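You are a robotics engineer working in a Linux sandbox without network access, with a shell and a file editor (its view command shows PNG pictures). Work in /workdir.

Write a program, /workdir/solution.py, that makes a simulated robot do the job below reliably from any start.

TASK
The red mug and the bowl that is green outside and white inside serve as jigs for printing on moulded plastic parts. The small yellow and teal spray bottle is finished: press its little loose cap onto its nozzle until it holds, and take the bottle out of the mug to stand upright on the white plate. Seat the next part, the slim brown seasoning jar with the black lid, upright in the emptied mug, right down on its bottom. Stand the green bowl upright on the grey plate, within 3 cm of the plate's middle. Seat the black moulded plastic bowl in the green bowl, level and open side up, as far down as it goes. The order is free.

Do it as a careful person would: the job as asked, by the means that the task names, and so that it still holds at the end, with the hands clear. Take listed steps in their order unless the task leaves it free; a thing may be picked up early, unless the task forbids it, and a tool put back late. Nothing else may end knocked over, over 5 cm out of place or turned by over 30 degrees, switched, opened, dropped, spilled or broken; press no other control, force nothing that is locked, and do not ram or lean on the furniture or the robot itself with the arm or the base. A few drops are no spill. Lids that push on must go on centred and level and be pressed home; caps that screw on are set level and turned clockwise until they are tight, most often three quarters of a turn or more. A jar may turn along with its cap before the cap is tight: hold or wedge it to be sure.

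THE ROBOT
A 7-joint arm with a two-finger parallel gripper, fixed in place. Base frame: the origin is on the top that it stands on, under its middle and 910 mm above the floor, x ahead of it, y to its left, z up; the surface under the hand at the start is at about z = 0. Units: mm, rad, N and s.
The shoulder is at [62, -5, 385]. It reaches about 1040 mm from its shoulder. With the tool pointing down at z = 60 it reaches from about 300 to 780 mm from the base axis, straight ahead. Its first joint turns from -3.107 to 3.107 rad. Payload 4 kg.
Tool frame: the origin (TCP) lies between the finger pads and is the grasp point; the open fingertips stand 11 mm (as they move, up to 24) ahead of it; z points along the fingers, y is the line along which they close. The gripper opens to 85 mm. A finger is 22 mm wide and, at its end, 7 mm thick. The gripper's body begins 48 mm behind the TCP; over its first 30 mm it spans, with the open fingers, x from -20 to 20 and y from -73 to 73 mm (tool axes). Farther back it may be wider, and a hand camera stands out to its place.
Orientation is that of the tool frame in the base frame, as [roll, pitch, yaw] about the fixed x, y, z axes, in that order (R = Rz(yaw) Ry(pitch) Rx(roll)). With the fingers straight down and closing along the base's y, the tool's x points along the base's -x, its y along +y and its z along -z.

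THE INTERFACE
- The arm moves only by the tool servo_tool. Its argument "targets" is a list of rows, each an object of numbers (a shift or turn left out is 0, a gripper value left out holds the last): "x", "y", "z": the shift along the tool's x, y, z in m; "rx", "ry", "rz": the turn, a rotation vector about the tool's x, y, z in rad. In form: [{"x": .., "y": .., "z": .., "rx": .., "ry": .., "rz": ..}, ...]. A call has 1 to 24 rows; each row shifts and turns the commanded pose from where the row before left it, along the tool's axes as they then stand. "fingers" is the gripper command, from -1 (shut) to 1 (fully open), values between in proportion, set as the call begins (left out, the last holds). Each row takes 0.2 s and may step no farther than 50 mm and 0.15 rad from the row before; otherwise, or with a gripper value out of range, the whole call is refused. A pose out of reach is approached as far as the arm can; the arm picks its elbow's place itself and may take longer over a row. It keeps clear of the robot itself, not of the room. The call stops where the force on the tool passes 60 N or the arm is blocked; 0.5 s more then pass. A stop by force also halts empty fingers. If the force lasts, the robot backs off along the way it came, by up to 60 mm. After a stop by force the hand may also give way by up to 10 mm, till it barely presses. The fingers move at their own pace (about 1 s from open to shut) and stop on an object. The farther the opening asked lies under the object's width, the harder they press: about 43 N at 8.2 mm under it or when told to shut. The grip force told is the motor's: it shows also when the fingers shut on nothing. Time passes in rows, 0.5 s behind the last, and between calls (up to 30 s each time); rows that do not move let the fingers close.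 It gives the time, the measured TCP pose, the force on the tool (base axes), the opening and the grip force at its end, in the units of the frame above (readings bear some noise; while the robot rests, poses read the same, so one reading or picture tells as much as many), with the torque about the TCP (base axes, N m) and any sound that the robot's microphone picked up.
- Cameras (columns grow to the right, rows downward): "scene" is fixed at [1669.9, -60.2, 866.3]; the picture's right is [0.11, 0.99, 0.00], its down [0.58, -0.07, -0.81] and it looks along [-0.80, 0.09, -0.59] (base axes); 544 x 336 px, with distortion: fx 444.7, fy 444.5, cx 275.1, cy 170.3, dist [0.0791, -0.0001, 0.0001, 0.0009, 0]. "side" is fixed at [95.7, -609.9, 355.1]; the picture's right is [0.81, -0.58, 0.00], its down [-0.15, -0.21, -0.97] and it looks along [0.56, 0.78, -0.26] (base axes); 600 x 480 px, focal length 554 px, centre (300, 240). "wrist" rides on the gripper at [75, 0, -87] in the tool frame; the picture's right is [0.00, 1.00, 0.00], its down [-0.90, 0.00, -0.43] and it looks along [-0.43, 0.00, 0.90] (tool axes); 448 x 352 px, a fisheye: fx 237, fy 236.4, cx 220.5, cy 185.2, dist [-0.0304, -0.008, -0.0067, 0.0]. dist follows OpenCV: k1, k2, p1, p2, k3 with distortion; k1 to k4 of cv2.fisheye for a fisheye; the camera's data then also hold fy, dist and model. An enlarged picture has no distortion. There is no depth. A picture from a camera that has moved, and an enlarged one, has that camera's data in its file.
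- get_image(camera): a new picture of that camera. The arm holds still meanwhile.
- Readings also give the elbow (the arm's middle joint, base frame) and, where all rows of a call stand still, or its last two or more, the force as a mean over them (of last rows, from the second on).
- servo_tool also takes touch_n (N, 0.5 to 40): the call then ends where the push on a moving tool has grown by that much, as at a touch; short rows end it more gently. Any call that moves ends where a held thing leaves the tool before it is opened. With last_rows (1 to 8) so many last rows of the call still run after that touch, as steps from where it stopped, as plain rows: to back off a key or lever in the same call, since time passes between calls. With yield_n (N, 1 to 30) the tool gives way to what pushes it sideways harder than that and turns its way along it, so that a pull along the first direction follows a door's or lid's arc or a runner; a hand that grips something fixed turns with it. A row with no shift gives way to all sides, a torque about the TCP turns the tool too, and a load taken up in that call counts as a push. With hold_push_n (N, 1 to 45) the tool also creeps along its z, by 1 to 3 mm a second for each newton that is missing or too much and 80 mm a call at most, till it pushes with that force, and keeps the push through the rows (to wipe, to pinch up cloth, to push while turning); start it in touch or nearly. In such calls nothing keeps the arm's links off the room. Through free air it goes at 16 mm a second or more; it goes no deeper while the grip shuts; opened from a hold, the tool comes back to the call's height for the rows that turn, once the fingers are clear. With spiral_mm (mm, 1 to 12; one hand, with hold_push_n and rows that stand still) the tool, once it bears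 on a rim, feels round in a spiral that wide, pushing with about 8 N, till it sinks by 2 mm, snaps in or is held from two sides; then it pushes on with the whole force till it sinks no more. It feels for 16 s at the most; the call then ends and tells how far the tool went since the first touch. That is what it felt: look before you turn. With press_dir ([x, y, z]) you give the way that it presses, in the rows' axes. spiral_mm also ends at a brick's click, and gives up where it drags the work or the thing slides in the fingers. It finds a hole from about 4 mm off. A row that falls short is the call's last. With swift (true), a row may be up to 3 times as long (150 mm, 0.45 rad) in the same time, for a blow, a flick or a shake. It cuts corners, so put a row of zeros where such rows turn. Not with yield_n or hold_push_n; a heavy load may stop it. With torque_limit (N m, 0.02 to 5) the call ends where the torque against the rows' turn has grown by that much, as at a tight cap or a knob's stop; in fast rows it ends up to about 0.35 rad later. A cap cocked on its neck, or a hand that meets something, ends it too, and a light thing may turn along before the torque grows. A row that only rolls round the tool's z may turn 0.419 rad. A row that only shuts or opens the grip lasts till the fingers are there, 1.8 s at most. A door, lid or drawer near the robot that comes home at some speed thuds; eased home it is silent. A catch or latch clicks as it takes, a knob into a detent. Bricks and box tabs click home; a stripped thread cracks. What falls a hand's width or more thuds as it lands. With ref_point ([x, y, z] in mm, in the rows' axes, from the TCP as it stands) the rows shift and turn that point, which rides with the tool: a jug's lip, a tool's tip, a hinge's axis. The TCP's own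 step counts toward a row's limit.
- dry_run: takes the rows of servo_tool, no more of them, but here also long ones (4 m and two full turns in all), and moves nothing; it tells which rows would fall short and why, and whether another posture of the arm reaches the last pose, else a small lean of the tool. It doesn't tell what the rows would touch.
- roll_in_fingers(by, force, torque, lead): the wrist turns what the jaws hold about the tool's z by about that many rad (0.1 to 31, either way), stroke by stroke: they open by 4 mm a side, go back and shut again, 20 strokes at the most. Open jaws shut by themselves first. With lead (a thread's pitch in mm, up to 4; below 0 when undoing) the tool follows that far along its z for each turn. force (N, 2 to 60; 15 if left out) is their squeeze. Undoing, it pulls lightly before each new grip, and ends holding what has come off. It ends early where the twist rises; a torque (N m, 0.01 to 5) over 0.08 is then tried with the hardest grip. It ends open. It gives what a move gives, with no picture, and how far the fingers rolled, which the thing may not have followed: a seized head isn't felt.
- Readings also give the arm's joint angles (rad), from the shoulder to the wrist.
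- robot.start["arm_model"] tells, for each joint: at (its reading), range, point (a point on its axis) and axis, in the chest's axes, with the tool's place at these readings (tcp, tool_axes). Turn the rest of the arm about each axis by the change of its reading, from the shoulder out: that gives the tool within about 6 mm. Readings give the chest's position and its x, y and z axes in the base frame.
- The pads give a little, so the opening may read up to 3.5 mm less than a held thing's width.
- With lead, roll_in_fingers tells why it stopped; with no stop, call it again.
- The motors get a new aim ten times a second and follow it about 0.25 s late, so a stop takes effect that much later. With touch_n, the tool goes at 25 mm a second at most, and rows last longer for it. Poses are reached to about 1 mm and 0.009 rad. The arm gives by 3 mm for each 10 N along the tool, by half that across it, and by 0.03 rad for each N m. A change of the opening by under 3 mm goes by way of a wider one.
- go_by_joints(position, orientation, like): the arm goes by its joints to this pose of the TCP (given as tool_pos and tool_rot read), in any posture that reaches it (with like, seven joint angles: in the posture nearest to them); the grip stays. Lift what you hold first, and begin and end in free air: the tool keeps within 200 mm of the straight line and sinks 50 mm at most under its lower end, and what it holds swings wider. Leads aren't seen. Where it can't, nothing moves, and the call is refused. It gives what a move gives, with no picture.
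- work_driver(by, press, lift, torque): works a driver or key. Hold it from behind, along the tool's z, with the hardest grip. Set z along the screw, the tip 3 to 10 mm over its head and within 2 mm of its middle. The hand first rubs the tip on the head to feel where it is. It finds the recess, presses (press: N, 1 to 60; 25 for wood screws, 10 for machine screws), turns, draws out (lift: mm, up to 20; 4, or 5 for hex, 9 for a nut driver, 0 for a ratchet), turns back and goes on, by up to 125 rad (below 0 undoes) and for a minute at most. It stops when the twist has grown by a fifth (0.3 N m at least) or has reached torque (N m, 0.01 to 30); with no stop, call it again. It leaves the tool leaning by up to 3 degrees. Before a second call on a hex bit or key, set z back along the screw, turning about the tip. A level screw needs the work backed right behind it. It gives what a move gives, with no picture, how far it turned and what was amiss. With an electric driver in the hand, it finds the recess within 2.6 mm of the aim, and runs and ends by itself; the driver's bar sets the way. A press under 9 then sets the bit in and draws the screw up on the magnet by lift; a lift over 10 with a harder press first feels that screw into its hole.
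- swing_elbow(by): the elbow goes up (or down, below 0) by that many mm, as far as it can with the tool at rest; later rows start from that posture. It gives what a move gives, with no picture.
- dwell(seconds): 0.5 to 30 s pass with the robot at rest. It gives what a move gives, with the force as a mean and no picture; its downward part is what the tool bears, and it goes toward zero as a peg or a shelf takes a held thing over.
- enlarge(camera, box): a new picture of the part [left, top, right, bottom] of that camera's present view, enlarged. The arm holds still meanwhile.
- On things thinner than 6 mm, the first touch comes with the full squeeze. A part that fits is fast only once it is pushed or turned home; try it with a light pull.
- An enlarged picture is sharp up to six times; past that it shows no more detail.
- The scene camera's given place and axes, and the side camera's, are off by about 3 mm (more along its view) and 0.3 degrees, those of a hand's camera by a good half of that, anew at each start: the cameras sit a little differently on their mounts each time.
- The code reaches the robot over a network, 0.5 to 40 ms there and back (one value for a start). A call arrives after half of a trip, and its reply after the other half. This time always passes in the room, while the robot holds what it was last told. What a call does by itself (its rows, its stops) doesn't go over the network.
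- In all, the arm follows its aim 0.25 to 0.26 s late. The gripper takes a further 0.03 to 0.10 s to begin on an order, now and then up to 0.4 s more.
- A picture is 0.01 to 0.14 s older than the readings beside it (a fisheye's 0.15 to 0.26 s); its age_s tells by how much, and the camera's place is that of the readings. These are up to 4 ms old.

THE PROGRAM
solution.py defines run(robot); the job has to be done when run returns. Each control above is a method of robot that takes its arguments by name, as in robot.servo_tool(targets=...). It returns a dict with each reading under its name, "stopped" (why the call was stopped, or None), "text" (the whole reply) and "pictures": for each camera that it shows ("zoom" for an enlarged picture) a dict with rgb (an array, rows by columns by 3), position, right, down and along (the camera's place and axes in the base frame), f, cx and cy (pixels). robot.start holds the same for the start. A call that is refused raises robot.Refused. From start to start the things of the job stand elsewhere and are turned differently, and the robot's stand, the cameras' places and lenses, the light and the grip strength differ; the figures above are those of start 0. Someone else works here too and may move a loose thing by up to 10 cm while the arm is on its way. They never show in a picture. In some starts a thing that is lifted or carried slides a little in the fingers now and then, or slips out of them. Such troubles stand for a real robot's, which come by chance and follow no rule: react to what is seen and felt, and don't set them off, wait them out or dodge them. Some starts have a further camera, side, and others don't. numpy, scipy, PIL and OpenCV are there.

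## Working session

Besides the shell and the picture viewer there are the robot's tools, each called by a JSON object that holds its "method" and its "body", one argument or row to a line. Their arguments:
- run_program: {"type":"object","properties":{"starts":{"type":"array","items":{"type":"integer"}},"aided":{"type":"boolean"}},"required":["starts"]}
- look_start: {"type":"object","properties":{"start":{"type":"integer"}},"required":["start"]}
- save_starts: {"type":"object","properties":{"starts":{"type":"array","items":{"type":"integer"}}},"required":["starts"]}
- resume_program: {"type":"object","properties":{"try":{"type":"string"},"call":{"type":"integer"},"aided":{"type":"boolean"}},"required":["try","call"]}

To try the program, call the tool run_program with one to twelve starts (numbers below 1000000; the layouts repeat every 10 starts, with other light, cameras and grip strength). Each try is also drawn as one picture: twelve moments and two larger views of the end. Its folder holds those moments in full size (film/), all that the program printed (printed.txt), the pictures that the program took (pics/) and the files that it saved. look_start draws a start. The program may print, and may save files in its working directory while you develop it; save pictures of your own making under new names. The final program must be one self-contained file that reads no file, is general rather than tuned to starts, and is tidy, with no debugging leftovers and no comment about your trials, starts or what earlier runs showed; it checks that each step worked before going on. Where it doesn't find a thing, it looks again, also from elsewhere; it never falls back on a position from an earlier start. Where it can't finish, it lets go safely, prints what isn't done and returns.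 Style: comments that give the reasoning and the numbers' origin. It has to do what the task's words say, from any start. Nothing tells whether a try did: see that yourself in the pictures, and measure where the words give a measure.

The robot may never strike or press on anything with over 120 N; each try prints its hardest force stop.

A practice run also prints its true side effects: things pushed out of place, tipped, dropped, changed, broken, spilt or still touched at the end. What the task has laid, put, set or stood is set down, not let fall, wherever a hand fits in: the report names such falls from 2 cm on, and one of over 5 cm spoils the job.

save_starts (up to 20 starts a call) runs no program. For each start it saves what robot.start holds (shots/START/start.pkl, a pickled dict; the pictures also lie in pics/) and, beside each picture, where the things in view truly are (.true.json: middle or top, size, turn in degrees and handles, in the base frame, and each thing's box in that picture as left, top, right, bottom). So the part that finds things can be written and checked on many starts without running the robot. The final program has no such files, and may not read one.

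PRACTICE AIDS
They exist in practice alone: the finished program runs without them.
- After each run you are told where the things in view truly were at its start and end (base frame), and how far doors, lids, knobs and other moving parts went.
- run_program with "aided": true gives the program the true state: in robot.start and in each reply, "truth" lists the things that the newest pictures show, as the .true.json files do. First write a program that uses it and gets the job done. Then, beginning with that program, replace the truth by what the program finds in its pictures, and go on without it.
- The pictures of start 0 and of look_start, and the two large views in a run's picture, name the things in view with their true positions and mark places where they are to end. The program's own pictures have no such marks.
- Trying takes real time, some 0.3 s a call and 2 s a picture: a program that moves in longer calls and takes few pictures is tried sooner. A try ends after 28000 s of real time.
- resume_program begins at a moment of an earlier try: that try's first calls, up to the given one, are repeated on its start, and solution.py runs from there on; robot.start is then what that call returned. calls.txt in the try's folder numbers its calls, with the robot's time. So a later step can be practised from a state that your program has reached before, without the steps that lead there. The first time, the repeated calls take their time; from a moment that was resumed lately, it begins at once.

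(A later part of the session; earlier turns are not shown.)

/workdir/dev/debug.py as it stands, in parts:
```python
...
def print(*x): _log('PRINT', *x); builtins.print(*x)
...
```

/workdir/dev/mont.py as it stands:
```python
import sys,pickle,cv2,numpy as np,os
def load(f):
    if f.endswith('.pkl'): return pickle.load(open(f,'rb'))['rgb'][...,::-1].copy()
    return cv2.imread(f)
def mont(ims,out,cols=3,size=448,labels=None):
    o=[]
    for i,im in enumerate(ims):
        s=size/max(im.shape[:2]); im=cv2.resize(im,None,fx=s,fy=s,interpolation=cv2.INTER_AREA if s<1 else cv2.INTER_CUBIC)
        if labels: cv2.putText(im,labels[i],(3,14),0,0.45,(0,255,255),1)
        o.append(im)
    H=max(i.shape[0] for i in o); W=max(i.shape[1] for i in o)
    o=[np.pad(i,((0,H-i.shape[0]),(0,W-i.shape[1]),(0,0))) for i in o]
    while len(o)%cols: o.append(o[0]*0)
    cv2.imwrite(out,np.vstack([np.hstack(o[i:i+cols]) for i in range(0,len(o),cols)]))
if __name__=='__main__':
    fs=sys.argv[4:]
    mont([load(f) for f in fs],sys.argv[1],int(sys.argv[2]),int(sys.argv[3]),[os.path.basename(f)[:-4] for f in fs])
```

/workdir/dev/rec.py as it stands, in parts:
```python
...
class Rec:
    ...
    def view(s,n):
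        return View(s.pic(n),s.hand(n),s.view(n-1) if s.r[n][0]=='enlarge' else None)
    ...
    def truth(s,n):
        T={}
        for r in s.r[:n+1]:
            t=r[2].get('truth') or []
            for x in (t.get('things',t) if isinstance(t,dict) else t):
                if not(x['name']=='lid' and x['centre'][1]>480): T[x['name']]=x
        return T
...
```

```bash
cd /workdir; cat dev/vision.py
```

```text
"""Caps the spray bottle, stands it on the white plate, and sets up the two printing jigs.

All things of the job are bodies of revolution. They are found and measured by laying their
outlines onto the edges in the hand camera's pictures: from high up at first, from close by before
each grip, and in the fingers before each setting down, because a thing may have been moved or may
have slid. Heights are felt, not assumed. After any trouble, and at the end, the hand is emptied,
the whole table is looked over again, and whatever is not in its place is done anew.

Lengths are in mm, angles in rad and forces in N, in the base frame unless a comment says otherwise.
"""

from collections import Counter

import cv2
import numpy as np
from scipy.spatial.transform import Rotation

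UP = np.array([0., 0., 1.])


def unit(v):
    return v / np.linalg.norm(v)


def heading(angle):
    return np.array([np.cos(angle), np.sin(angle), 0.])


def turn(vector):
    return Rotation.from_rotvec(vector).as_matrix()


def angle_between(a, b):
    return np.arccos(np.clip(a @ b, -1., 1.))


# ---------------------------------------------------------------------------
# The things of the job
# ---------------------------------------------------------------------------

class Shape:
    """A thing of the job as a body of revolution; all figures in mm.

    profile: (radius, height) corners of the outer wall from the foot up.
    lines:   (radius, height) of circles that show as edges inside the outline.
    paint:   (colour, radius, height, share): at least that share of the circle has that colour.
    mark:    (radius, height) of the circle by which the thing is first spotted from above.
    least:   the score that a find must reach: higher for plain round things, which have look-alikes
             in a kitchen, lower for those that are partly clear or as dark as the table.
    handle:  (radius, height) of the room that a handle may take up, whichever way it points.
    """

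    def __init__(self, profile, lines, paint, mark, least, handle=(0, 0)):
        self.profile = np.array(profile, float)
        self.lines, self.paint, self.mark, self.least = lines, paint, mark, least
        self.radius, self.height = self.profile.max(axis=0)
        # Cross sections 6 mm apart stand in for the solid, for lines of sight and for clearances.
        self.heights = np.union1d(self.profile[:, 1], np.arange(0, self.height, 6.))
        self.radii = np.interp(self.heights, self.profile[:, 1], self.profile[:, 0])
        self.girths = np.maximum(self.radii, handle[0] * (self.heights < handle[1]))


# The profiles are measured from enlarged pictures of the parts.
BOTTLE_WALL = [(23, 0), (23, 108.5), (21.4, 115), (15.4, 124.9), (15.5, 125), (15.3, 140.3), (14, 142.4)]
BOTTLE_PAINT = [("yellow", 22, 113, .45), ("yellow", 19, 120, .5), ("pale", 13, 143, .7)]
SHAPES = {
    "cap": Shape([(12, 0), (12.1, 31), (11, 32)], [],
                 [("pale", 4, 32, .9), ("pale", 8.5, 32, .7), ("pale", 12, 16, .55)], (12, 31), .72),
    "bottle": Shape(BOTTLE_WALL + [(8, 143), (8.1, 152)], [(15.5, 125)], BOTTLE_PAINT, (15.5, 135), .42),
    "capped bottle": Shape(BOTTLE_WALL + [(12, 143.5), (12.1, 174), (11, 175)], [(15.5, 125)],
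                           BOTTLE_PAINT[:2] + [("pale", 7, 175, .8)], (15.5, 135), .42),
    "jar": Shape([(26.5, 0), (28.5, 6), (28.3, 129.5), (24, 133)], [(28.4, 67.5), (28.4, 102.5)],
                 [("dark", 10, 134, .6), ("dark", 22, 133, .7), ("dark", 28.5, 116, .7)], (28.5, 129), .42),
    "mug": Shape([(37, 0), (38.6, 4.5), (39.1, 93.6), (38.2, 95.3)], [(36.7, 95.2)],
                 [("red", 39, 80, .55), ("red", 39, 45, .6)], (38, 95), .45, handle=(77, 85)),
    "green bowl": Shape([(33, 0), (35, 8), (52.5, 21), (65, 35), (70.7, 47.5), (74.8, 65.3), (74.4, 67)],
                        [(73.7, 67)], [("pale", 20, 67, .9), ("pale", 65, 67, .9), ("green", 70.7, 47, .35)],
                        (74, 67), .62),
    "black bowl": Shape([(55, 0), (56.5, 3.5), (70, 51), (82.7, 53.4), (81, 58.3)], [],
                        [("black", 45, 58, .7), ("black", 65, 58, .7)], (82, 56), .62),
    "white plate": Shape([(60, 0), (110.1, 23.7), (109.8, 24.6)], [],
                         [("white", 80, 25, .8), ("white", 100, 25, .8)], (110, 24), .62),
    "grey plate": Shape([(60, 0), (100, 18.1), (99, 20.3)], [],
                        [("grey", 70, 20, .8), ("grey", 90, 20, .8)], (100, 19), .62),
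}


class Body:
    """A shape at a place: the middle of its foot and the direction of its axis."""

    def __init__(self, kind, foot, axis=UP):
        self.kind, self.shape = kind, SHAPES[kind]
        self.foot, self.axis = np.array(foot, float), unit(np.array(axis, float))
        self.score = 0.

    @property
    def tilt(self):
        return angle_between(self.axis, UP)

    @property
    def top(self):
        return self.at(self.shape.height)

    def at(self, height):
        return self.foot + height * self.axis

    def moved(self, shift=(0., 0., 0.), rotation=np.eye(3), about=(0., 0., 0.)):
        about = np.asarray(about)
        return Body(self.kind, about + rotation @ (self.foot - about) + shift, rotation @ self.axis)

    def facing(self, eye):
        """Radial axes toward and across the eye, and the eye's radius and height."""
        height = (eye - self.foot) @ self.axis
        out = eye - self.at(height) + np.array([1e-4, 2e-4, 3e-4])
        toward = unit(out - (out @ self.axis) * self.axis)
        return toward, np.cross(self.axis, toward), np.linalg.norm(out), height

    def circle(self, radius, height, eye, count):
        """Points of a circle, its tangents there and the cosines of their bearings from the eye."""
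        toward, across = self.facing(eye)[:2]
        angle = (np.arange(count)[:, None] + .5) * 2 * np.pi / count
        cos, sin = np.cos(angle), np.sin(angle)
        return self.at(height) + radius * (cos * toward + sin * across), cos * across - sin * toward, cos[:, 0]

    def outline(self, eye):
        """Points and tangents of the edges that the eye would see, were nothing in the way."""
        toward, across, distance, level = self.facing(eye)
        wall = self.shape.profile
        sides = np.diff(np.vstack([(0, 0), wall, (0, wall[-1, 1])]), axis=0)
        spacing = max(1.5, self.shape.radius / 15)
        points, tangents = [], []
        for i, (radius, height) in enumerate(wall):
            # A corner is on the outline where just one of its two faces is turned to the eye.
            ring, along, cos = self.circle(radius, height, eye, int(2 * np.pi * radius / spacing))
            front = [dz * (distance * cos - radius) - dr * (level - height) > 0 for dr, dz in sides[i:i + 2]]
            points.append(ring[front[0] != front[1]])
            tangents.append(along[front[0] != front[1]])
        for (r0, z0), (r1, z1) in zip(wall[:-1], wall[1:]):
            # A cone's outline is the pair of its straight lines that the line of sight grazes.
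            cos = (r0 + (r1 - r0) * (level - z0) / (z1 - z0)) / distance
            count = int(np.hypot(r1 - r0, z1 - z0) * distance / np.hypot(distance, level - z0) / spacing)
            if abs(cos) < 1 and count:
                for sign in (-1, 1):
                    out = cos * toward + sign * np.sqrt(1 - cos * cos) * across
                    low, high = self.at(z0) + r0 * out, self.at(z1) + r1 * out
                    points.append(low + (np.arange(count)[:, None] + .5) / count * (high - low))
                    tangents.append(np.tile(unit(high - low), (count, 1)))
        for radius, height in self.shape.lines:
            ring, along, _ = self.circle(radius, height, eye, int(2 * np.pi * radius / spacing))
            points.append(ring)
            tangents.append(along)
        return np.vstack(points), np.vstack(tangents)

    def hides(self, points, eye, margin):
        """Which points this body, grown by the margin, hides from the eye."""
        toward, across, distance, level = self.facing(eye)
        x, y, z = ((points - self.foot) @ np.column_stack([toward, across, self.axis])).T[:, :, None]
        part = (self.shape.heights - z) / (level - z + 1e-6)
        inside = np.hypot(x + part * (distance - x), y * (1 - part)) < self.shape.radii + margin
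        return (inside & (part > 1e-3) & (part < 1)).any(axis=1)

    def distances(self, points):
        """How far each point is from this body, a handle included."""
        along = (points - self.foot) @ self.axis
        out = np.linalg.norm(points - self.foot - along[:, None] * self.axis, axis=1)
        return np.hypot(np.maximum(out[:, None] - self.shape.girths, 0),
                        along[:, None] - self.shape.heights).min(axis=1)


# ---------------------------------------------------------------------------
# Pictures
# ---------------------------------------------------------------------------

def fingertip(opening):
    """How far the fingertips stand ahead of the TCP: 11 mm when open, 24 mm when shut."""
    return 24. - 13. * (opening / 85.) ** 2.4


class View:
    """A picture with its camera, and the hand as it stood (place, axes, opening) if it is in it."""

    def __init__(self, picture, hand=None, whole=None, mount_error=0.):
        self.camera, self.hand, self.enlarged = picture, hand, whole is not None
        self.eye = np.asarray(picture["position"], float) + mount_error
        self.axes = np.column_stack([picture["right"], picture["down"], picture["along"]])
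        rgb = picture["rgb"].astype(np.float32) / 255
        # The light's cast is taken from the pale, unclipped pixels of the whole picture: the
        # worktop and the plates. An enlarged picture may hold none of them.
        if whole is None:
            pixels = rgb.reshape(-1, 3)
            top = pixels.max(axis=1)
            pale = pixels[(top > .35) & (top < .95) & (pixels.min(axis=1) > .75 * top)]
            cast = np.median(pale / pale.mean(axis=1, keepdims=True), axis=0) if len(pale) > 200 else np.ones(3)
            self.cast = cast.astype(np.float32)
        else:
            self.cast = whole.cast
        self.lab = cv2.cvtColor(np.clip(rgb / self.cast, 0, 1), cv2.COLOR_RGB2Lab)
        self.tensors, self.colours = {}, {}

    def project(self, points):
        x, y, z = np.moveaxis((points - self.eye) @ self.axes, -1, 0)
        k = self.camera.get("dist")
        if self.camera.get("model") == "fisheye":
            radius = np.hypot(x, y) + 1e-9
            angle = np.arctan2(radius, z)
            scale = angle * np.polyval([k[3], k[2], k[1], k[0], 1], angle ** 2) / radius
        else:
            scale = 1 / np.maximum(z, 1.)
            if k is not None:
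                scale = scale * np.polyval([k[4], k[1], k[0], 1], (x * x + y * y) * scale ** 2)
        f = self.camera["f"]
        return np.stack([self.camera["cx"] + f * x * scale,
                         self.camera["cy"] + self.camera.get("fy", f) * y * scale], axis=-1)

    def pixels_per_mm(self, point):
        return self.camera["f"] / np.linalg.norm(point - self.eye)

    def sees(self, points, others=()):
        """Which points lie in the picture, and behind neither the hand nor other things."""
        rays = points - self.eye
        pixels = self.project(points)
        seen = ((pixels > 3) & (pixels < np.array(self.lab.shape[1::-1]) - 4)).all(axis=1)
        # The fisheye goes black 60 degrees off its axis.
        seen &= rays @ self.axes[:, 2] > .52 * np.linalg.norm(rays, axis=1)
        if self.hand is not None:
            place, axes, opening = self.hand
            eye, rays = (self.eye - place) @ axes, rays @ axes + 1e-6
            tip, half = fingertip(opening), opening / 2
            boxes = [((-20, -45, -110), (20, 45, -53))]
            for side in (-1, 1):
                boxes += [((-13, side * (half - 1), tip - 40), (13, side * (half + 14), tip + 2)),
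                          ((-20, side * .7 * half, -95), (20, side * 78, tip - 38))]
            for corners in boxes:
                crossings = (np.array(corners)[:, None] - eye) / rays
                enter, leave = crossings.min(axis=0).max(axis=1), crossings.max(axis=0).min(axis=1)
                seen &= ~((enter < leave) & (enter < 1) & (leave > 0))
        for other in others:
            seen &= ~other.hides(points, self.eye, 2.)
        return seen

    @staticmethod
    def sample(image, pixels):
        grid = pixels.astype(np.float32)
        if grid.ndim == 2:
            return cv2.remap(image, grid[None], None, cv2.INTER_LINEAR)[0]
        return cv2.remap(image, grid, None, cv2.INTER_LINEAR)

    def tensor(self, blur):
        """The products (xx, xy, yy) of the colour gradient, scaled to read as a step in Lab."""
        if blur not in self.tensors:
            self.tensors[blur] = gradient_products(self.lab, blur)
        return self.tensors[blur]

    def colour(self, name):
        """A picture that is 1 where the colour is met. The limits lie well between the things'
        own Lab values and those of the brown table and the other things round them."""
        if name not in self.colours:
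            light, a, b = cv2.split(cv2.GaussianBlur(self.lab, (0, 0), .6))
            chroma = np.hypot(a, b)
            self.colours[name] = {
                "white": lambda: (light > 52) & (chroma < 16),
                "pale": lambda: (light > 14) & (chroma < 16) & (a < 2.5 + .04 * light),
                "grey": lambda: (light > 14) & (light < 85) & (a < 4) & (b < 3) & (chroma < 12),
                "dark": lambda: (light < 45) & (chroma < 11),
                "black": lambda: (light < 20) & (chroma < 8),
                "red": lambda: (a > 20) & (a > .8 * b) & (b > 8),
                "yellow": lambda: (b > 17) & (abs(a) < .4 * b) & (light > 30),
                "green": lambda: (a < -7) & (b > -2),
            }[name]().astype(np.float32)
        return self.colours[name]


def gradient_products(lab, blur):
    # Colour counts 1.5-fold: the jar's lid and the table are about equally dark.
    smooth = cv2.GaussianBlur(lab, (0, 0), blur) * np.float32([1, 1.5, 1.5]) * (2.5 * blur)
    dx = cv2.Sobel(smooth, cv2.CV_32F, 1, 0, scale=1 / 8)
    dy = cv2.Sobel(smooth, cv2.CV_32F, 0, 1, scale=1 / 8)
    return np.dstack([(dx * dx).sum(axis=2), (dx * dy).sum(axis=2), (dy * dy).sum(axis=2)])


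# ---------------------------------------------------------------------------
# Finding and measuring things
# ---------------------------------------------------------------------------

FAINT = 3.5  # a Lab step of this size counts as half an edge; grain stays under it
FLAT = [(10., 0., 0.), (0., 10., 0.)]  # the ways in which a standing thing may be off


def visible_outline(view, body, others):
    """The outline's visible points, their pixels and normals there, and the visible share."""
    points, tangents = body.outline(view.eye)
    own = ~body.hides(points, view.eye, -.7)
    seen = own & view.sees(points, others)
    points, tangents = points[seen], tangents[seen]
    pixels = view.project(points)
    along = view.project(points + .2 * tangents) - pixels
    normals = along[:, ::-1] * (1, -1) / (np.linalg.norm(along, axis=1, keepdims=True) + 1e-9)
    return points, pixels, normals, seen.sum() / max(own.sum(), 1)


def edge_profiles(view, pixels, normals, offsets, blur):
    """Along each normal: the step across the outline, and how cleanly it runs with it (to 1)."""
    products = view.sample(view.tensor(blur), pixels[:, None] + offsets[None, :, None] * normals[:, None])
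    xx, xy, yy = np.moveaxis(products, -1, 0)
    nx, ny = normals[:, :1], normals[:, 1:]
    across = np.maximum(xx * nx * nx + 2 * xy * nx * ny + yy * ny * ny, 0)
    return np.sqrt(across), (across - 3 * (xx + yy - across)) / (xx + yy + FAINT ** 2)


def paint_score(view, body, others):
    """1 where all visible painted circles have their colour; each miss takes its share off."""
    score = 1.
    for colour, radius, height, share in body.shape.paint:
        ring = body.circle(radius, height, view.eye, 40)[0]
        ring = ring[view.sees(ring, others) & ~body.hides(ring, view.eye, -.7)]
        if len(ring) >= 6:
            score *= .3 + .7 * min(1., view.sample(view.colour(colour), view.project(ring)).mean() / share)
    return score


def judge(view, body, others, blur=1.):
    """How well the picture bears the body out (0 to 1), and how much of it is in sight."""
    _, pixels, normals, share = visible_outline(view, body, others)
    if len(pixels) < 8:
        return 0., 0.
    play = max(.8, .5 * view.pixels_per_mm(body.at(body.shape.mark[1])))
    clean = edge_profiles(view, pixels, normals, np.linspace(-play, play, 5), blur)[1]
    return np.clip(clean.max(axis=1), 0, 1).mean() * paint_score(view, body, others), share


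def fit(views, body, others, shifts, turns=(), about=None, reach=4.):
    """Moves the body till its outline lies on the pictures' edges.

    shifts and turns (rotation vectors about the point) are the ways in which it may move, each
    as long as the likely error. Edges are sought within reach (mm), then ever nearer.
    """
    about = body.foot if about is None else about
    shifts, turns = np.reshape(shifts, (-1, 3)), np.reshape(turns, (-1, 3))
    first, amounts = body, np.zeros(len(shifts) + len(turns))
    for window in np.geomspace(reach, min(reach, 1.), 6):
        rows, misses, weights = [], [], []
        for view in views:
            points, pixels, normals, _ = visible_outline(view, body, others)
            if len(points) < 8:
                continue
            scale = view.pixels_per_mm(points.mean(axis=0))
            span = max(2., window * scale)
            offsets = np.arange(-span - 1, span + 1.1, .5)
            step, clean = edge_profiles(view, pixels, normals, offsets, 2. if span > 12 else 1.)
            peak = (step >= np.roll(step, 1, axis=1)) & (step > np.roll(step, -1, axis=1))
            merit = peak * np.clip(clean, 0, 1) * step ** .6 * np.exp(-(offsets / span) ** 2)
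            i, j = np.arange(len(points)), merit[:, 1:-1].argmax(axis=1) + 1
            before, top, after = step[i, j - 1], step[i, j], step[i, j + 1]
            vertex = np.clip(.5 * (before - after) / (before - 2 * top + after - 1e-9), -.5, .5)
            motions = [np.broadcast_to(s, points.shape) for s in shifts] + [np.cross(t, points - about) for t in turns]
            rows.append(np.column_stack([((view.project(points + .01 * m) - pixels) * normals).sum(axis=1) / .01
                                         for m in motions]) / span)
            misses.append((offsets[j] + .5 * vertex) / span)
            weights.append(np.clip(clean[i, j], 0, 1) * (merit[i, j] > 0))
        if not rows:
            break
        rows, misses, weights = np.vstack(rows), np.concatenate(misses), np.concatenate(weights)
        change = np.zeros_like(amounts)
        for cut in (1., .5, .3, .3):
            # Points that caught a foreign edge lose their say (Cauchy weights).
            say = 10 * weights / (1 + ((misses - rows @ change) / cut) ** 2) ** 2
            change = np.linalg.solve(rows.T @ (say[:, None] * rows) + np.eye(len(change)),
                                     rows.T @ (say * misses) - amounts)
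        amounts = amounts + change
        body = first.moved(amounts[:len(shifts)] @ shifts, turn(amounts[len(shifts):] @ turns), about)
    body.score = verdict(views, body, others)
    return body


def verdict(views, body, others):
    """The score over several pictures, each by how much of the body it shows."""
    scores, shares = np.array([judge(view, body, others) for view in views]).T
    weights = shares ** 2
    return float(scores @ weights / max(weights.sum(), .12))


def spot(view, kind, level, middle, reach, count):
    """Likely places of an upright thing with its foot at that level.

    The picture is laid flat on the plane of the thing's mark, where that is a circle of known
    size. Places score by the edges that run along this circle, and by the thing's colours.
    """
    shape = SHAPES[kind]
    radius, height = shape.mark
    cell = 1.5 if radius < 30 else 2.5
    ticks = np.arange(-reach - shape.radius, reach + shape.radius, cell)
    x, y = np.meshgrid(middle[0] + ticks, middle[1] + ticks)

    def plane(z):
        return np.dstack([x, y, np.full_like(x, level + z)])

    def band(r):
        u, v = np.meshgrid(*[np.arange(-int(r / cell) - 3, int(r / cell) + 4)] * 2)
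        weight = np.exp(-(np.hypot(u, v) - r / cell) ** 2)
        return (weight / weight.sum()).astype(np.float32), np.arctan2(v, u).astype(np.float32)

    coarse = plane(height)[::3, ::3]
    seen = view.sees(coarse.reshape(-1, 3)).reshape(coarse.shape[:2]).astype(np.float32)
    seen = cv2.resize(seen, x.shape)
    flat = view.sample(view.lab, view.project(plane(height)))
    xx, xy, yy = cv2.split(gradient_products(flat, 1.))
    norm = seen / (xx + yy + FAINT ** 2)
    weight, bearing = band(radius)
    score = (cv2.filter2D((xx - yy) * norm, -1, weight * np.cos(2 * bearing))
             + cv2.filter2D(2 * xy * norm, -1, weight * np.sin(2 * bearing)))
    score /= np.maximum(cv2.filter2D(seen, -1, weight), .6)
    for colour, r, z, share in shape.paint[:2]:
        weight = band(r)[0]
        painted = view.sample(view.colour(colour), view.project(plane(z)))
        met = (cv2.filter2D(painted * seen, -1, weight) + .05) / (cv2.filter2D(seen, -1, weight) + .05)
        score *= .3 + .7 * np.minimum(met / share, 1)
    score[np.hypot(x - middle[0], y - middle[1]) > reach] = 0
    peaks = np.argwhere((score == cv2.dilate(score, np.ones((7, 7)))) & (score > .06))
    peaks = peaks[np.argsort(-score[tuple(peaks.T)])[:count]]
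    return [Body(kind, (x[i, j], y[i, j], level)) for i, j in peaks]
```

```bash
cd /workdir; cat dev/rec.py dev/debug.py dev/off.py dev/e10.py dev/x5.py
```

```text
from prog import *
import pickle,glob,os,sys
from mont import mont
np.set_printoptions(precision=1,suppress=True,linewidth=200)
TN={'cap':'lid','bottle':'throat spray bottle','capped bottle':'throat spray bottle','jar':'seasoning jar','mug':'mug','green bowl':'cereal bowl','black bowl':'black plastic bowl','white plate':'small serving plate','grey plate':'side plate'}
class Rec:
    def __init__(s,d):
        s.d=d if '/' in d else glob.glob('/workdir/runs/*'+d)[-1]; s.r=pickle.load(open(s.d+'/rec.pkl','rb'))
    def hand(s,n):
        while 'tool_pos' not in s.r[n][2]: n-=1
        r=s.r[n][2]; return np.array(r['tool_pos']),Rotation.from_euler('xyz',r['tool_rot']).as_matrix(),r['gripper_width']
    def pic(s,n):
        (c,p),=s.r[n][2]['pictures'].items(); p=dict(p); p['rgb']=cv2.imread(sorted(f for f in glob.glob(s.d+'/pics/*.png') if '/000_' not in f)[s.pics().index(n)])[...,::-1].copy(); return p
    def view(s,n):
        return View(s.pic(n),s.hand(n),s.view(n-1) if s.r[n][0]=='enlarge' else None)
    def pics(s): return [n for n,r in enumerate(s.r) if r[0] in('get_image','enlarge')]
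    def truth(s,n):
        T={}
        for r in s.r[:n+1]:
            t=r[2].get('truth') or []
            for x in (t.get('things',t) if isinstance(t,dict) else t):
                if not(x['name']=='lid' and x['centre'][1]>480): T[x['name']]=x
        return T
    def true(s,n,k):
        t=s.truth(n)[TN[k]]; c=np.array(t['centre'],float)-UP*t['size'][2]/2
        if k=='mug': c-=18.5*heading(np.radians(t['yaw']))
        b=Body(k,c); b.ttilt=t['tilt']; return b
def draw(v,bodies,others=(),s=2,gamma=.7,crop=True):
    im=cv2.resize((255*(v.camera['rgb'][...,::-1]/255)**gamma).astype(np.uint8),None,fx=s,fy=s,interpolation=cv2.INTER_CUBIC); P=[]
    for b,c in zip(bodies,[(255,0,255),(0,255,0),(0,128,255),(255,128,0)]*3):
        for p in visible_outline(v,b,[o for o in others if o.kind!=b.kind])[1]:
            cv2.circle(im,tuple(np.round(((p+.5)*s-.5)*8).astype(int)),10,c,-1,cv2.LINE_AA,3); P.append(p*s)
    if crop and P:
        x0,y0=np.maximum(np.min(P,0).astype(int)-50,0); x1,y1=np.max(P,0).astype(int)+50; im=im[y0:y1,x0:x1]
    return im


# ---- development harness (not part of the final program) ----
import builtins, pickle, time, traceback, functools
np.set_printoptions(precision=1, suppress=True, linewidth=220)
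_TN = {'cap': 'lid', 'bottle': 'throat spray bottle', 'capped bottle': 'throat spray bottle', 'jar': 'seasoning jar', 'mug': 'mug', 'green bowl': 'cereal bowl', 'black bowl': 'black plastic bowl', 'white plate': 'small serving plate', 'grey plate': 'side plate'}
_T = {}; _D = [0]; _N = [0]; _J = [None]; _REC = []
def _log(*x):
    with open(globals().get('_LOG', 'log.txt'), 'a') as f: builtins.print('%3d ' % _N[0] + '  ' * _D[0] + ' '.join(str(i) for i in x), file=f)
def _true(kind):
    t = _T.get(_TN[kind])
    if not t: return None
    c = np.array(t['centre'], float); y = np.radians(t['yaw'])
    if kind == 'mug': c -= 18.5 * heading(y)
    return c, t['size'][2] / 2, t['tilt']
def _desc(b):
    if not isinstance(b, Body): return repr(np.round(b, 2) if isinstance(b, (float, np.ndarray)) else b)
    s = '<%s %s tilt %.1f sc %.2f' % (b.kind, b.foot, np.degrees(b.tilt), b.score); t = _true(b.kind)
    if t: s += ' ERR %s ttilt %s' % (b.at(t[1]) - t[0], t[2])
    return s + '>'
class _Robot:
    def __init__(s, r): s.r = r; s.start = r.start; s.Refused = r.Refused; s.take('start', {}, r.start)
    def take(s, name, kw, rep):
        _REC.append((name, kw, {k: ({c: {a: b for a, b in p.items() if a != 'rgb'} for c, p in v.items()} if k == 'pictures' else v) for k, v in rep.items()}))
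        t = rep.get('truth')
        if t is not None:
            for x in (t.get('things', t) if isinstance(t, dict) else t):
                if x['name'] == 'lid' and x['centre'][1] > 480: continue
                o = _T.get(x['name']); j = _J[0]; h = j and j.held and _TN[j.held.kind]
                if o and x['name'] in _TN.values() and x['name'] != h and 'flip' not in x['name'] and not (x['name'] == 'lid' and h == _TN['bottle']) and np.linalg.norm(np.subtract(o['centre'], x['centre'])) > 3.5:
                    _log('!!! MOVED', x['name'], o['centre'], x['centre'], x.get('tilt'))
                _T[x['name']] = x
                if h == x['name'] and 'tool_pos' in rep:
                    ih = (np.array(x['centre']) - rep['tool_pos']) @ Rotation.from_euler('xyz', rep['tool_rot']).as_matrix(); old = _T.get('ih')
                    if old and old[0] is j.origin and np.linalg.norm(old[1] - ih) > 3.4: _log('!!! SLID', h, old[1], '->', ih, 'tilt', x['tilt'], 'at', x['centre'])
                    _T['ih'] = (j.origin, ih)
    def __getattr__(s, name):
        def call(**kw):
            rep = getattr(s.r, name)(**kw); _N[0] += 1; s.take(name, kw, rep)
            if name == 'servo_tool' or name == 'dwell' and kw['seconds'] > .6:
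                heard = [l for l in rep['text'].split('\n') if l.startswith('heard')]
                _log('.', name[:5], len(kw.get('targets', [])), {k: np.round(v, 2).tolist() for k, v in kw.items() if k != 'targets'} or '', np.array(rep['tool_pos']), 'F', rep['ft_force'], 'T', rep['torque'], 'w', rep['gripper_width'], (rep['stopped'] or '')[:60], heard or '')
            return rep
        return call
def _wrap(cls, name, after=None):
    fn = getattr(cls, name)
    @functools.wraps(fn)
    def w(self, *a, **k):
        args = [_desc(x) for x in a if not (isinstance(x, list) and x and isinstance(x[0], View)) and not (isinstance(x, np.ndarray) and x.ndim == 2) and not isinstance(x, (Grip, tuple))]
        if after is None: _log(name, *args)
        _D[0] += 1
        try: r = fn(self, *a, **k)
        except Exception as e:
            _D[0] -= 1; _log(name, 'RAISES', repr(e)); raise
        _D[0] -= 1
        if after is not None: _log(name, *args, '->', after(self, r, *a))
        elif r is not None: _log(name, '->', _desc(r))
        return r
    setattr(cls, name, w)
for _n in ('survey', 'approach', 'pick', 'bring_over', 'set_down', 'transfer', 'feel_onto_nozzle', 'cap_bottle', 'take_stock', 'put_back', 'inspect', 'set_aside'):
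    if hasattr(Job, _n): _wrap(Job, _n)
for _n in ('recognise', 'search', 'measure'):
    if hasattr(Job, _n): _wrap(Job, _n, lambda s, r, *a: _desc(r))
_hold = Job.hold
def _h(s, b): s.hs = b.score; _hold(s, b)
Job.hold = _h
_wrap(Job, 'measure_held', lambda s, r, *a: '%s hs %.2f inhand %s axis %s' % (_desc(s.carried()), s.hs, s.held.foot, np.degrees(s.held.axis[:2])))
_wrap(Job, 'true_up_camera', lambda s, r, *a: '%s mount %s inhand %s' % (_desc(s.carried()), s.arm.mount_error, s.held.foot))
_wrap(Job, 'plan_grip', lambda s, r, *a: str(r))
def print(*x): _log('PRINT', *x); builtins.print(*x)
def run(robot):
    _T.clear(); _REC.clear(); _N[0] = 0; _D[0] = 0; t = time.process_time()
    job = _J[0] = Job(_Robot(robot))
    try: job.run()
    except Exception: _log(traceback.format_exc()); builtins.print('EXC', traceback.format_exc()[-300:])
    _log('END cpu %.0f' % (time.process_time() - t), [(k, _true(k)) for k in _TN if _true(k)])
    if '_LOG' not in globals(): pickle.dump(_REC, open('rec.pkl', 'wb'))
import sys,glob,json,cv2,numpy as np
sys.path.insert(0,'/workdir/dev')
import prog as P
from prog import *
np.set_printoptions(precision=1,suppress=True,linewidth=200)
CAM=np.column_stack([[0,1,0],unit(np.array([-.9,0,-.43])),unit(np.array([-.43,0,.9]))])
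def pic(run,n):
    f=sorted(glob.glob(f'/workdir/runs/{run}/pics/{n:03d}_*.png'))
    if not f: return None
    j=json.load(open(f[0][:-3]+'json')); j['rgb']=cv2.imread(f[0])[...,::-1].copy(); return j
def views(run,n,opening):
    j=pic(run,n); A=np.column_stack([j['right'],j['down'],j['along']])@CAM.T
    hand=(np.array(j['position'])-A@EYE,A,opening); w=View(j,hand); z=pic(run,n+1)
    return [w]+([View(z,hand,w)] if z and z.get('model')!='fisheye' else [])
def d(b): return None if b is None else '%s %s tilt %.1f dir %s sc %.2f'%(b.kind,b.foot,np.degrees(b.tilt),np.round(b.axis[:2]*57.3,1),b.score)
def job(things):
    j=Job.__new__(Job); j.things={k:Body(k,v) for k,v in things.items()}; j.held=None; j.seated=set(j.things); j.bottle='capped bottle'; return j


_run0 = run
def run(robot):
    h = int(robot.start['pictures']['wrist']['rgb'].sum()); var = h % 2; rng = np.random.default_rng(h)
    _log('PRINT variant', var); done = set()
    def once(k):
        if k in done: return False
        done.add(k); _log('PRINT FAULT', k); return True
    feel, over, down = Job.feel_onto_nozzle, Job.bring_over, Job.set_down
    def f(s, spread):
        r = feel(s, spread)
        if r and once('loose cap'): raise Trouble('x')
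        return r
    def o(s, holder, gap):
        over(s, holder, gap); k = s.held.kind
        if 'bowl' in k and var == 0 and once('back ' + k): raise Trouble('x')
    def d(s, foot, entry):
        k = s.held.kind; a = s.arm
        if k == 'green bowl' and var == 1 and once('rim green'):
            a.move(a.place + 20 * UP); a.move(*s.upright_at(foot + 45 * UP + rng.uniform(60, 125) * heading(rng.uniform(1.4, 2.1)), a.axes)); a.lower(50, 4, 3.); s.let_go(GRIPS[k]); raise Trouble('x')
        if k == 'black bowl' and once('askew'):
            a.move(*s.upright_at(foot + 42 * UP + 22 * heading(rng.uniform(0, 6.3)), a.axes)); s.let_go(GRIPS[k]); raise Trouble('x')
        return down(s, foot, entry)
    Job.feel_onto_nozzle, Job.bring_over, Job.set_down = f, o, d
    try: _run0(robot)
    finally: Job.feel_onto_nozzle, Job.bring_over, Job.set_down = feel, over, down


def _x(*a):
    with open('exp.txt', 'a') as f: builtins.print(*a, file=f)
_K = [0]
_set = Job.set_down
def _sd(self, foot, entry):
    arm, kind = self.arm, self.held.kind
    if kind != 'black bowl' or foot[2] < 20: return _set(self, foot, entry)
    mode = 'ACDE'[(_K[0] + _K[1]) % 4]; _K[0] += 1
    place, axes = self.upright_at(foot + entry * UP, arm.axes)
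    out = unit((place - foot) * [1, 1, 0])
    if mode == 'D':
        axes = turn(-.025 * np.cross(UP, out)) @ axes; place = foot + entry * UP - axes @ self.held.foot
    arm.move(place, axes, within=1.)
    arm.lower(entry - 12, 4, 5.)
    arm.look(); t0 = _true(kind)[2]
    arm.lower(28, 2.5 if mode == 'E' else 4, 1. if mode == 'E' else 1.5)
    if mode in 'CE': arm.move(arm.place + 2.5 * UP)
    v = arm.look(); t1 = _true(kind)[2]; dz = (_true(kind)[0] - _true('green bowl')[0])[2]
    keep = self.held; self.measure_held(v); seen = np.degrees(self.carried().tilt); self.held = keep
    self.things[kind] = self.rested(self.carried()); self.seated.add(kind)
    self.let_go(GRIPS[kind])
    v = arm.look(self.things[kind]); b = self.recognise(kind, v)
    _x(mode, 'above', t0, 'touch', t1, 'seen %.1f' % seen, 'dz', dz, 'free', _true(kind)[2], 'seen %.1f' % np.degrees(b.tilt), 'green off %.0f' % np.linalg.norm((_true('green bowl')[0] - foot)[:2]))
    return True
Job.set_down = _sd
def _work(self):
    if 'green bowl' not in self.seated: self.transfer('green bowl', 'grey plate')
    while _K[0] < 8:
        self.tries['x'] += 1
        if self.tries['x'] > 14: _K[0] = 99; return
        if _K[0] in (3, 6) and self.content('green bowl'):
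            self.take_up(self.homes['black bowl']); self.set_aside()
        self.transfer('black bowl', 'green bowl')
Job.work = _work
Job.due_steps = lambda self: [('x', 'x')] * (_K[0] < 8 and self.tries['x'] < 15)
_run = run
def run(robot):
    _K[:] = [0, int(abs(robot.start['pictures']['wrist']['f']) * 10) % 4]; _run(robot)
```

```bash
cd /workdir/dev; cat > a3.py <<'EOF'
from rec import *
r=Rec('030_start207')
ims=[]
for n in (105,108,111,114,117):
    v=r.view(n)
    ims.append(cv2.resize((255*(v.camera['rgb'][...,::-1]/255)**.7).astype(np.uint8),None,fx=1.3,fy=1.3))
ims.append(np.zeros_like(ims[0]))
cv2.imwrite('/workdir/dev/sheet.png',np.vstack([np.hstack(ims[:3]),np.hstack(ims[3:])]))
t=r.truth(117)
for k in ('cereal bowl','black plastic bowl','side plate'): print(t[k])
EOF
python3 a3.py; grep -n "" ../runs/030_start207/log.txt | sed -n '/^.*: 9[0-9] /,$p' | cut -c1-200 | head -70
```

```text
{'name': 'cereal bowl', 'centre': [845.0, 10.0, 40.0], 'size': [150.0, 148.0, 68.0], 'yaw': -50.0, 'tilt': 0, 'foot_top_z': [6.0, 74.0]}
{'name': 'black plastic bowl', 'centre': [834.0, 19.0, 80.0], 'size': [152.0, 148.0, 59.0], 'yaw': -30.0, 'tilt': 39, 'foot_top_z': [4.0, 157.0]}
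{'name': 'side plate', 'centre': [840.0, 10.0, 10.0], 'size': [200.0, 197.0, 20.0], 'yaw': 0.0, 'tilt': 0, 'foot_top_z': [0.0, 20.0]}
127: 90       . servo 3  [778.2  62.3 128.2] F [-0.2, -0.5, 0.2] T [-0.05, 0.04, -0.02] w 30.1  
128: 92         measure <black bowl [843.9   6.9  34.5] tilt 0.0 sc 0.89 ERR [ 0.9 -2.1  0. ] ttilt 1> -> <black bowl [843.9   6.4  34.5] tilt 0.0 sc 0.87 ERR [ 0.9 -2.6  0. ] ttilt 1>
129: 92       recognise 'black bowl' -> <black bowl [843.9   6.4  34.5] tilt 0.0 sc 0.87 ERR [ 0.9 -2.6  0. ] ttilt 1>
130: 93       . servo 1  [778.8  60.8 127.8] F [0.4, -0.6, -0.3] T [-0.03, -0.02, 0.0] w 30.1  
131: 94       . servo 6 {'touch_n': 6} [784.4  56.2 103.7] F [0.8, -0.4, -0.5] T [0.0, 0.01, -0.01] w 30.1  
132: 96       measure <black bowl [843.9   6.4  34.5] tilt 0.0 sc 0.87 ERR [ 0.9 -2.6  0. ] ttilt 1> -> <black bowl [844.    6.4  34.5] tilt 0.0 sc 0.89 ERR [ 1.  -2.6  0. ] ttilt 1>
133: 97       . servo 1  [785.7  56.1 102.6] F [-0.3, -0.3, 0.2] T [0.01, -0.01, -0.02] w 30.1  
134: 97     approach -> True
135: 98     . servo 1 {'fingers': -1.0} [785.4  55.9 102.1] F [0.2, -0.6, 1.0] T [-0.05, -0.05, -0.1] w 4.1  
136: 99   . servo 3  [786.6  56.  196.6] F [0.0, -0.5, -0.8] T [-0.01, 0.0, -0.02] w 0.0  
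137: 99 transfer RAISES Trouble('the thing left the fingers')
138: 99 PRINT Trouble: the thing left the fingers
139: 99 take_stock
140:100   . servo 1 {'fingers': -0.81} [787.1  55.7 197.4] F [-0.6, 0.2, 0.3] T [0.0, 0.02, 0.06] w 8.4  
141:101   . servo 1 {'fingers': -0.29} [787.1  55.7 197.3] F [0.7, -0.2, -0.3] T [-0.02, 0.0, -0.03] w 30.2  
142:102   . servo 2  [772.9  67.7 254.9] F [-0.2, 0.3, -0.2] T [0.04, 0.02, -0.02] w 30.2  
143:102   survey ['white plate', 'grey plate', 'green bowl', 'black bowl', 'mug', 'bottle', 'jar', 'cap']
144:103     . servo 8  [698.2 100.5 301. ] F [0.2, 0.3, 0.0] T [0.0, -0.04, -0.01] w 30.2  
145:106     . servo 6  [518.   78.9 330.4] F [-0.6, 0.4, 0.1] T [0.0, 0.03, -0.02] w 30.2  
146:108       measure <white plate [442.7  38.8   0. ] tilt 0.0 sc 0.98 ERR [ 0.7 -0.2 -0.5] ttilt 0> -> <white plate [442.3  38.5   0. ] tilt 0.0 sc 0.98 ERR [ 0.3 -0.5 -0.5] ttilt 0>
147:108     recognise 'white plate' -> <white plate [442.3  38.5   0. ] tilt 0.0 sc 0.98 ERR [ 0.3 -0.5 -0.5] ttilt 0>
148:108       measure <grey plate [841.3   8.2   0. ] tilt 0.0 sc 0.93 ERR [ 1.3 -1.8  0. ] ttilt 0> -> <grey plate [839.8   9.    0. ] tilt 0.0 sc 0.71 ERR [-0.2 -1.   0. ] ttilt 0>
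149:108     recognise 'grey plate' -> <grey plate [839.8   9.    0. ] tilt 0.0 sc 0.71 ERR [-0.2 -1.   0. ] ttilt 0>
150:108       measure <green bowl [842.8   8.3   6. ] tilt 0.0 sc 0.97 ERR [-2.2 -1.7  0. ] ttilt 0> -> <green bowl [845.7   8.8   6. ] tilt 0.0 sc 0.13 ERR [ 0.7 -1.2  0. ] ttilt 0>
151:108       search 'green bowl' array([845.8,   8.8,   6. ]) np.float64(125.0) -> None
152:108     recognise 'green bowl' -> None
153:108     search 'green bowl' np.float64(460.0) -> None
154:108     search 'black bowl' np.float64(460.0) -> None
155:108       measure <mug [680.2 -20.7   0. ] tilt 0.0 sc 0.78 ERR [ 0.2 -1.2 -0.5] ttilt 0> -> <mug [680.1 -20.9   0. ] tilt 0.0 sc 0.86 ERR [ 0.1 -1.4 -0.5] ttilt 0>
156:108     recognise 'mug' -> <mug [680.1 -20.9   0. ] tilt 0.0 sc 0.86 ERR [ 0.1 -1.4 -0.5] ttilt 0>
157:108       measure <bottle [678.9 -20.6   7. ] tilt 0.0 sc 0.78 ERR [-1.1 -0.6  0. ] ttilt 0> -> <bottle [679.1 -20.6   7. ] tilt 0.0 sc 0.74 ERR [-0.9 -0.6  0. ] ttilt 0>
158:108     recognise 'bottle' -> <bottle [679.1 -20.6   7. ] tilt 0.0 sc 0.74 ERR [-0.9 -0.6  0. ] ttilt 0>
159:108       measure <jar [536.2 233.3   0. ] tilt 0.0 sc 0.65 ERR [ 0.2 -1.7  0. ] ttilt 0> -> <jar [536.1 232.9   0. ] tilt 0.0 sc 0.63 ERR [ 0.1 -2.1  0. ] ttilt 0>
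160:108       search 'jar' array([536.1, 232.9,   0. ]) np.float64(125.0) -> <jar [536.1 232.9   0. ] tilt 0.0 sc 0.63 ERR [ 0.1 -2.1  0. ] ttilt 0>
161:108     recognise 'jar' -> <jar [536.1 232.9   0. ] tilt 0.0 sc 0.63 ERR [ 0.1 -2.1  0. ] ttilt 0>
162:108       measure <cap [670.3  99.2   0. ] tilt 0.0 sc 0.89 ERR [ 0.3 -0.8  0. ] ttilt 0> -> <cap [670.6  98.8   0. ] tilt 0.0 sc 0.89 ERR [ 0.6 -1.2  0. ] ttilt 0>
163:108     recognise 'cap' -> <cap [670.6  98.8   0. ] tilt 0.0 sc 0.89 ERR [ 0.6 -1.2  0. ] ttilt 0>
164:109     . servo 7  [ 662.7 -109.8  301.6] F [0.3, -0.7, 0.1] T [-0.01, 0.0, 0.0] w 30.2  
165:112     . servo 10  [619.  210.1 298.8] F [0.1, -0.6, 0.0] T [0.03, 0.03, 0.01] w 30.2  
166:115     . servo 9  [421.1 -19.1 328. ] F [0.2, 1.1, 0.7] T [0.0, -0.01, 0.0] w 30.2  
167:117       measure <green bowl [842.8   8.3   6. ] tilt 0.0 sc 0.97 ERR [-2.2 -1.7  0. ] ttilt 0> -> <green bowl [844.7   7.6   6. ] tilt 0.0 sc 0.10 ERR [-0.3 -2.4  0. ] ttilt 0>
168:117       search 'green bowl' array([844.8,   7.6,   6. ]) np.float64(125.0) -> None
169:117     recognise 'green bowl' -> None
170:117     search 'green bowl' np.float64(460.0) -> None
171:117     search 'black bowl' np.float64(460.0) -> None
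172:117 take_stock -> True
173:117 transfer 'black bowl' 'green bowl'
174:117 transfer RAISES KeyError('green bowl')
175:117 Traceback (most recent call last):
176:  File "solution.py", line 1313, in run
177:    try: job.run()
178:         ~~~~~~~^^
179:  File "solution.py", line 1231, in run
180:    self.work()
181:    ~~~~~~~~~^^
182:  File "solution.py", line 1351, in _work
183:    self.transfer('black bowl', 'green bowl')
184:    ~~~~~~~~~~~~~^^^^^^^^^^^^^^^^^^^^^^^^^^^^
185:  File "solution.py", line 1291, in w
186:    try: r = fn(self, *a, **k)
187:             ~~^^^^^^^^^^^^^^^
188:  File "solution.py", line 1077, in transfer
189:    self.take_up(self.seat(kind, holder))
190:                 ~~~~~~~~~^^^^^^^^^^^^^^
191:  File "solution.py", line 709, in seat
192:    return Body(kind, self.things[holder].foot + SEATS[kind][holder] * UP)
193:                      ~~~~~~~~~~~^^^^^^^^
194:KeyError: 'green bowl'
195:
196:117 END cpu 81 [('cap', (array([670., 100.,  16.]), 16.0, 0)), ('bottle', (array([680., -20.,  83.]), 76.0, 0)), ('capped bottle', (array([680., -20.,  83.]), 76.0, 0)), ('jar', (array([536., 235.
```

View /workdir/dev/sheet.png

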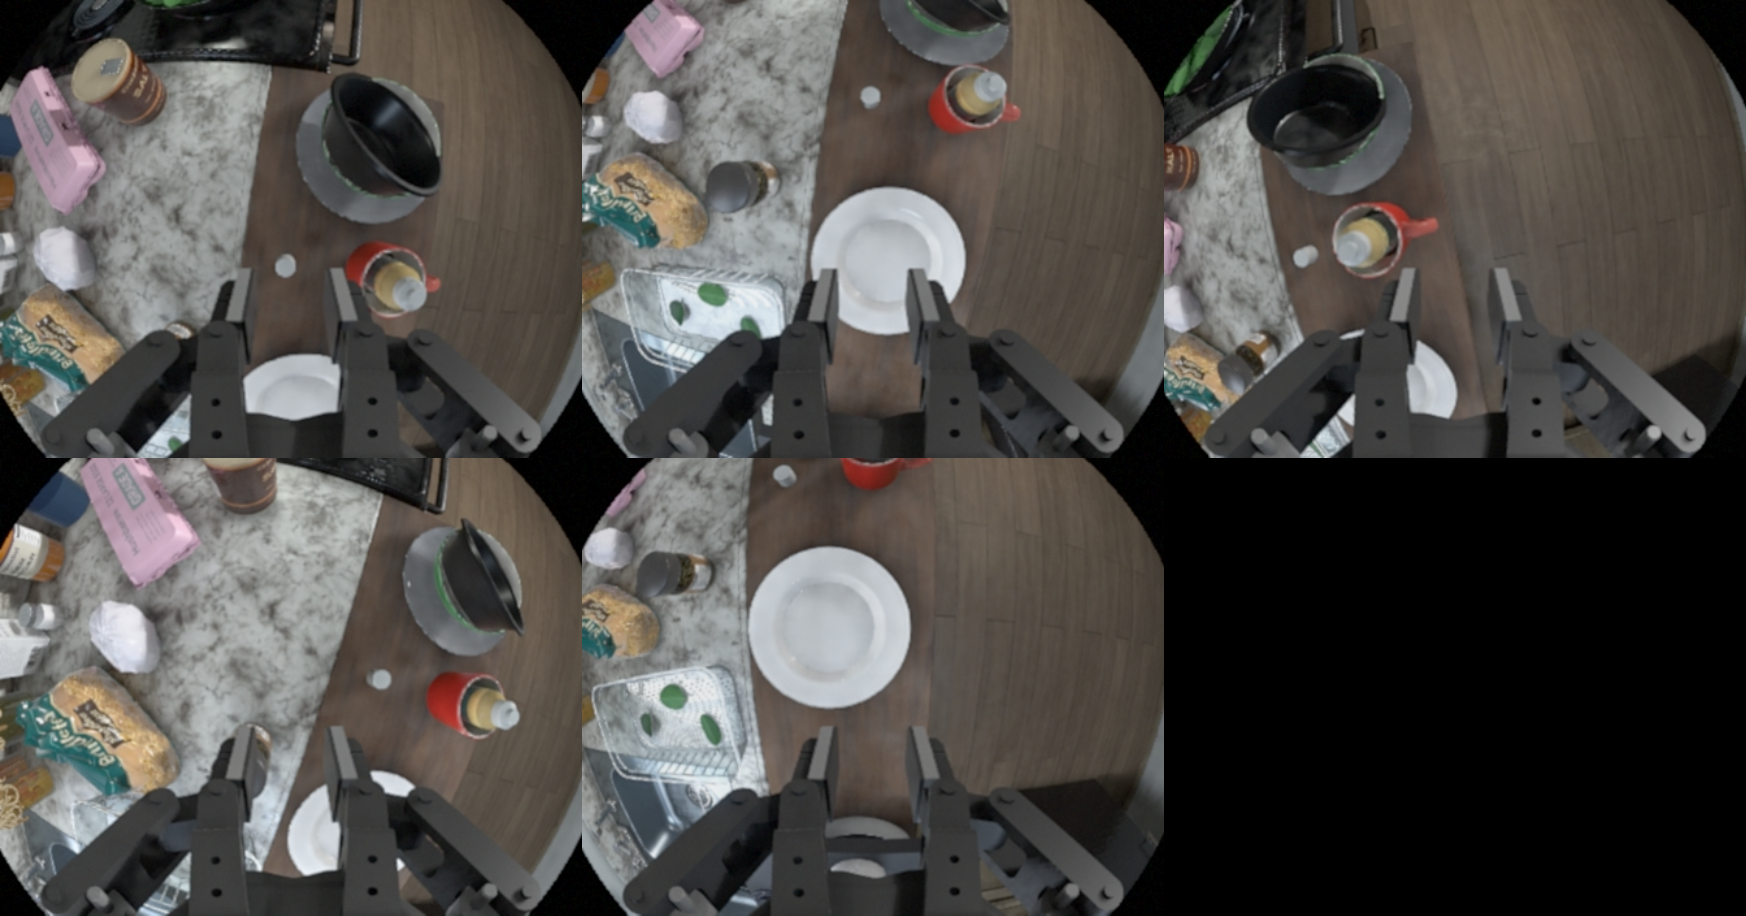

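```bash
cd /workdir; cat runs/030_start*/exp.txt | awk '{print $1,$3,$5,$7,$11,$13}' | sort -k5,5n -k6,6n | tail -28 | column -c 160; cat runs/030_start*/exp.txt | wc -l
```

```text
57bash: column: command not found
```

```bash
cd /workdir; cat runs/030_start*/exp.txt | awk '{print $1,$3,$5,$7,$11,$13}' | sort -k5,5n -k6,6n | paste - - - 
```

```text
A 0 1 0.5 0 0.0	A 0 1 0.6 0 0.0	A 0 1 0.6 0 0.0
C 0 1 1.0 0 0.0	C 0 1 2.2 0 0.0	D 2 0 1.9 0 0.0
D 2 0 1.9 0 0.0	D 2 0 1.9 0 0.0	E 0 1 1.4 0 0.0
A 0 1 0.6 1 0.0	A 0 1 1.2 1 0.0	A 0 1 1.4 1 0.0
A 0 1 1.9 1 0.0	C 0 1 0.7 1 0.0	C 0 1 0.9 1 0.0
C 0 1 1.2 1 0.0	C 0 1 1.4 1 0.0	C 0 1 1.5 1 0.0
C 0 1 1.6 1 0.0	C 1 1 0.8 1 0.0	C 1 2 1.1 1 0.0
C 2 2 0.3 1 0.0	D 1 1 0.6 1 0.0	D 1 1 1.8 1 0.0
D 1 1 2.1 1 0.0	D 1 1 2.1 1 0.0	D 2 0 2.0 1 0.0
D 2 1 0.2 1 0.0	D 2 1 0.7 1 0.0	D 2 1 2.9 1 0.0
E 0 0 0.4 1 0.0	E 0 1 0.6 1 0.0	E 0 1 2.2 1 0.0
E 1 1 0.3 1 0.0	E 1 1 0.9 1 0.0	E 1 1 0.9 1 0.0
E 1 1 1.0 1 0.0	E 1 2 0.2 1 0.0	E 2 2 2.2 1 0.0
A 0 2 1.5 2 0.0	A 1 2 1.9 2 0.0	A 1 2 2.2 2 0.0
A 1 2 3.0 2 0.0	A 1 3 2.6 2 0.0	A 2 2 1.6 2 0.0
C 0 3 2.2 2 0.0	C 2 3 0.9 2 0.0	D 1 2 0.3 2 0.0
D 1 2 1.0 2 0.0	D 2 2 0.5 2 0.0	D 2 2 0.8 2 0.0
E 0 0 0.7 2 0.0	E 1 1 0.5 2 0.0	E 1 1 1.1 2 0.0
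E 2 2 0.2 2 0.0	A 2 3 0.8 3 0.0	C 1 4 2.0 3 0.0
```

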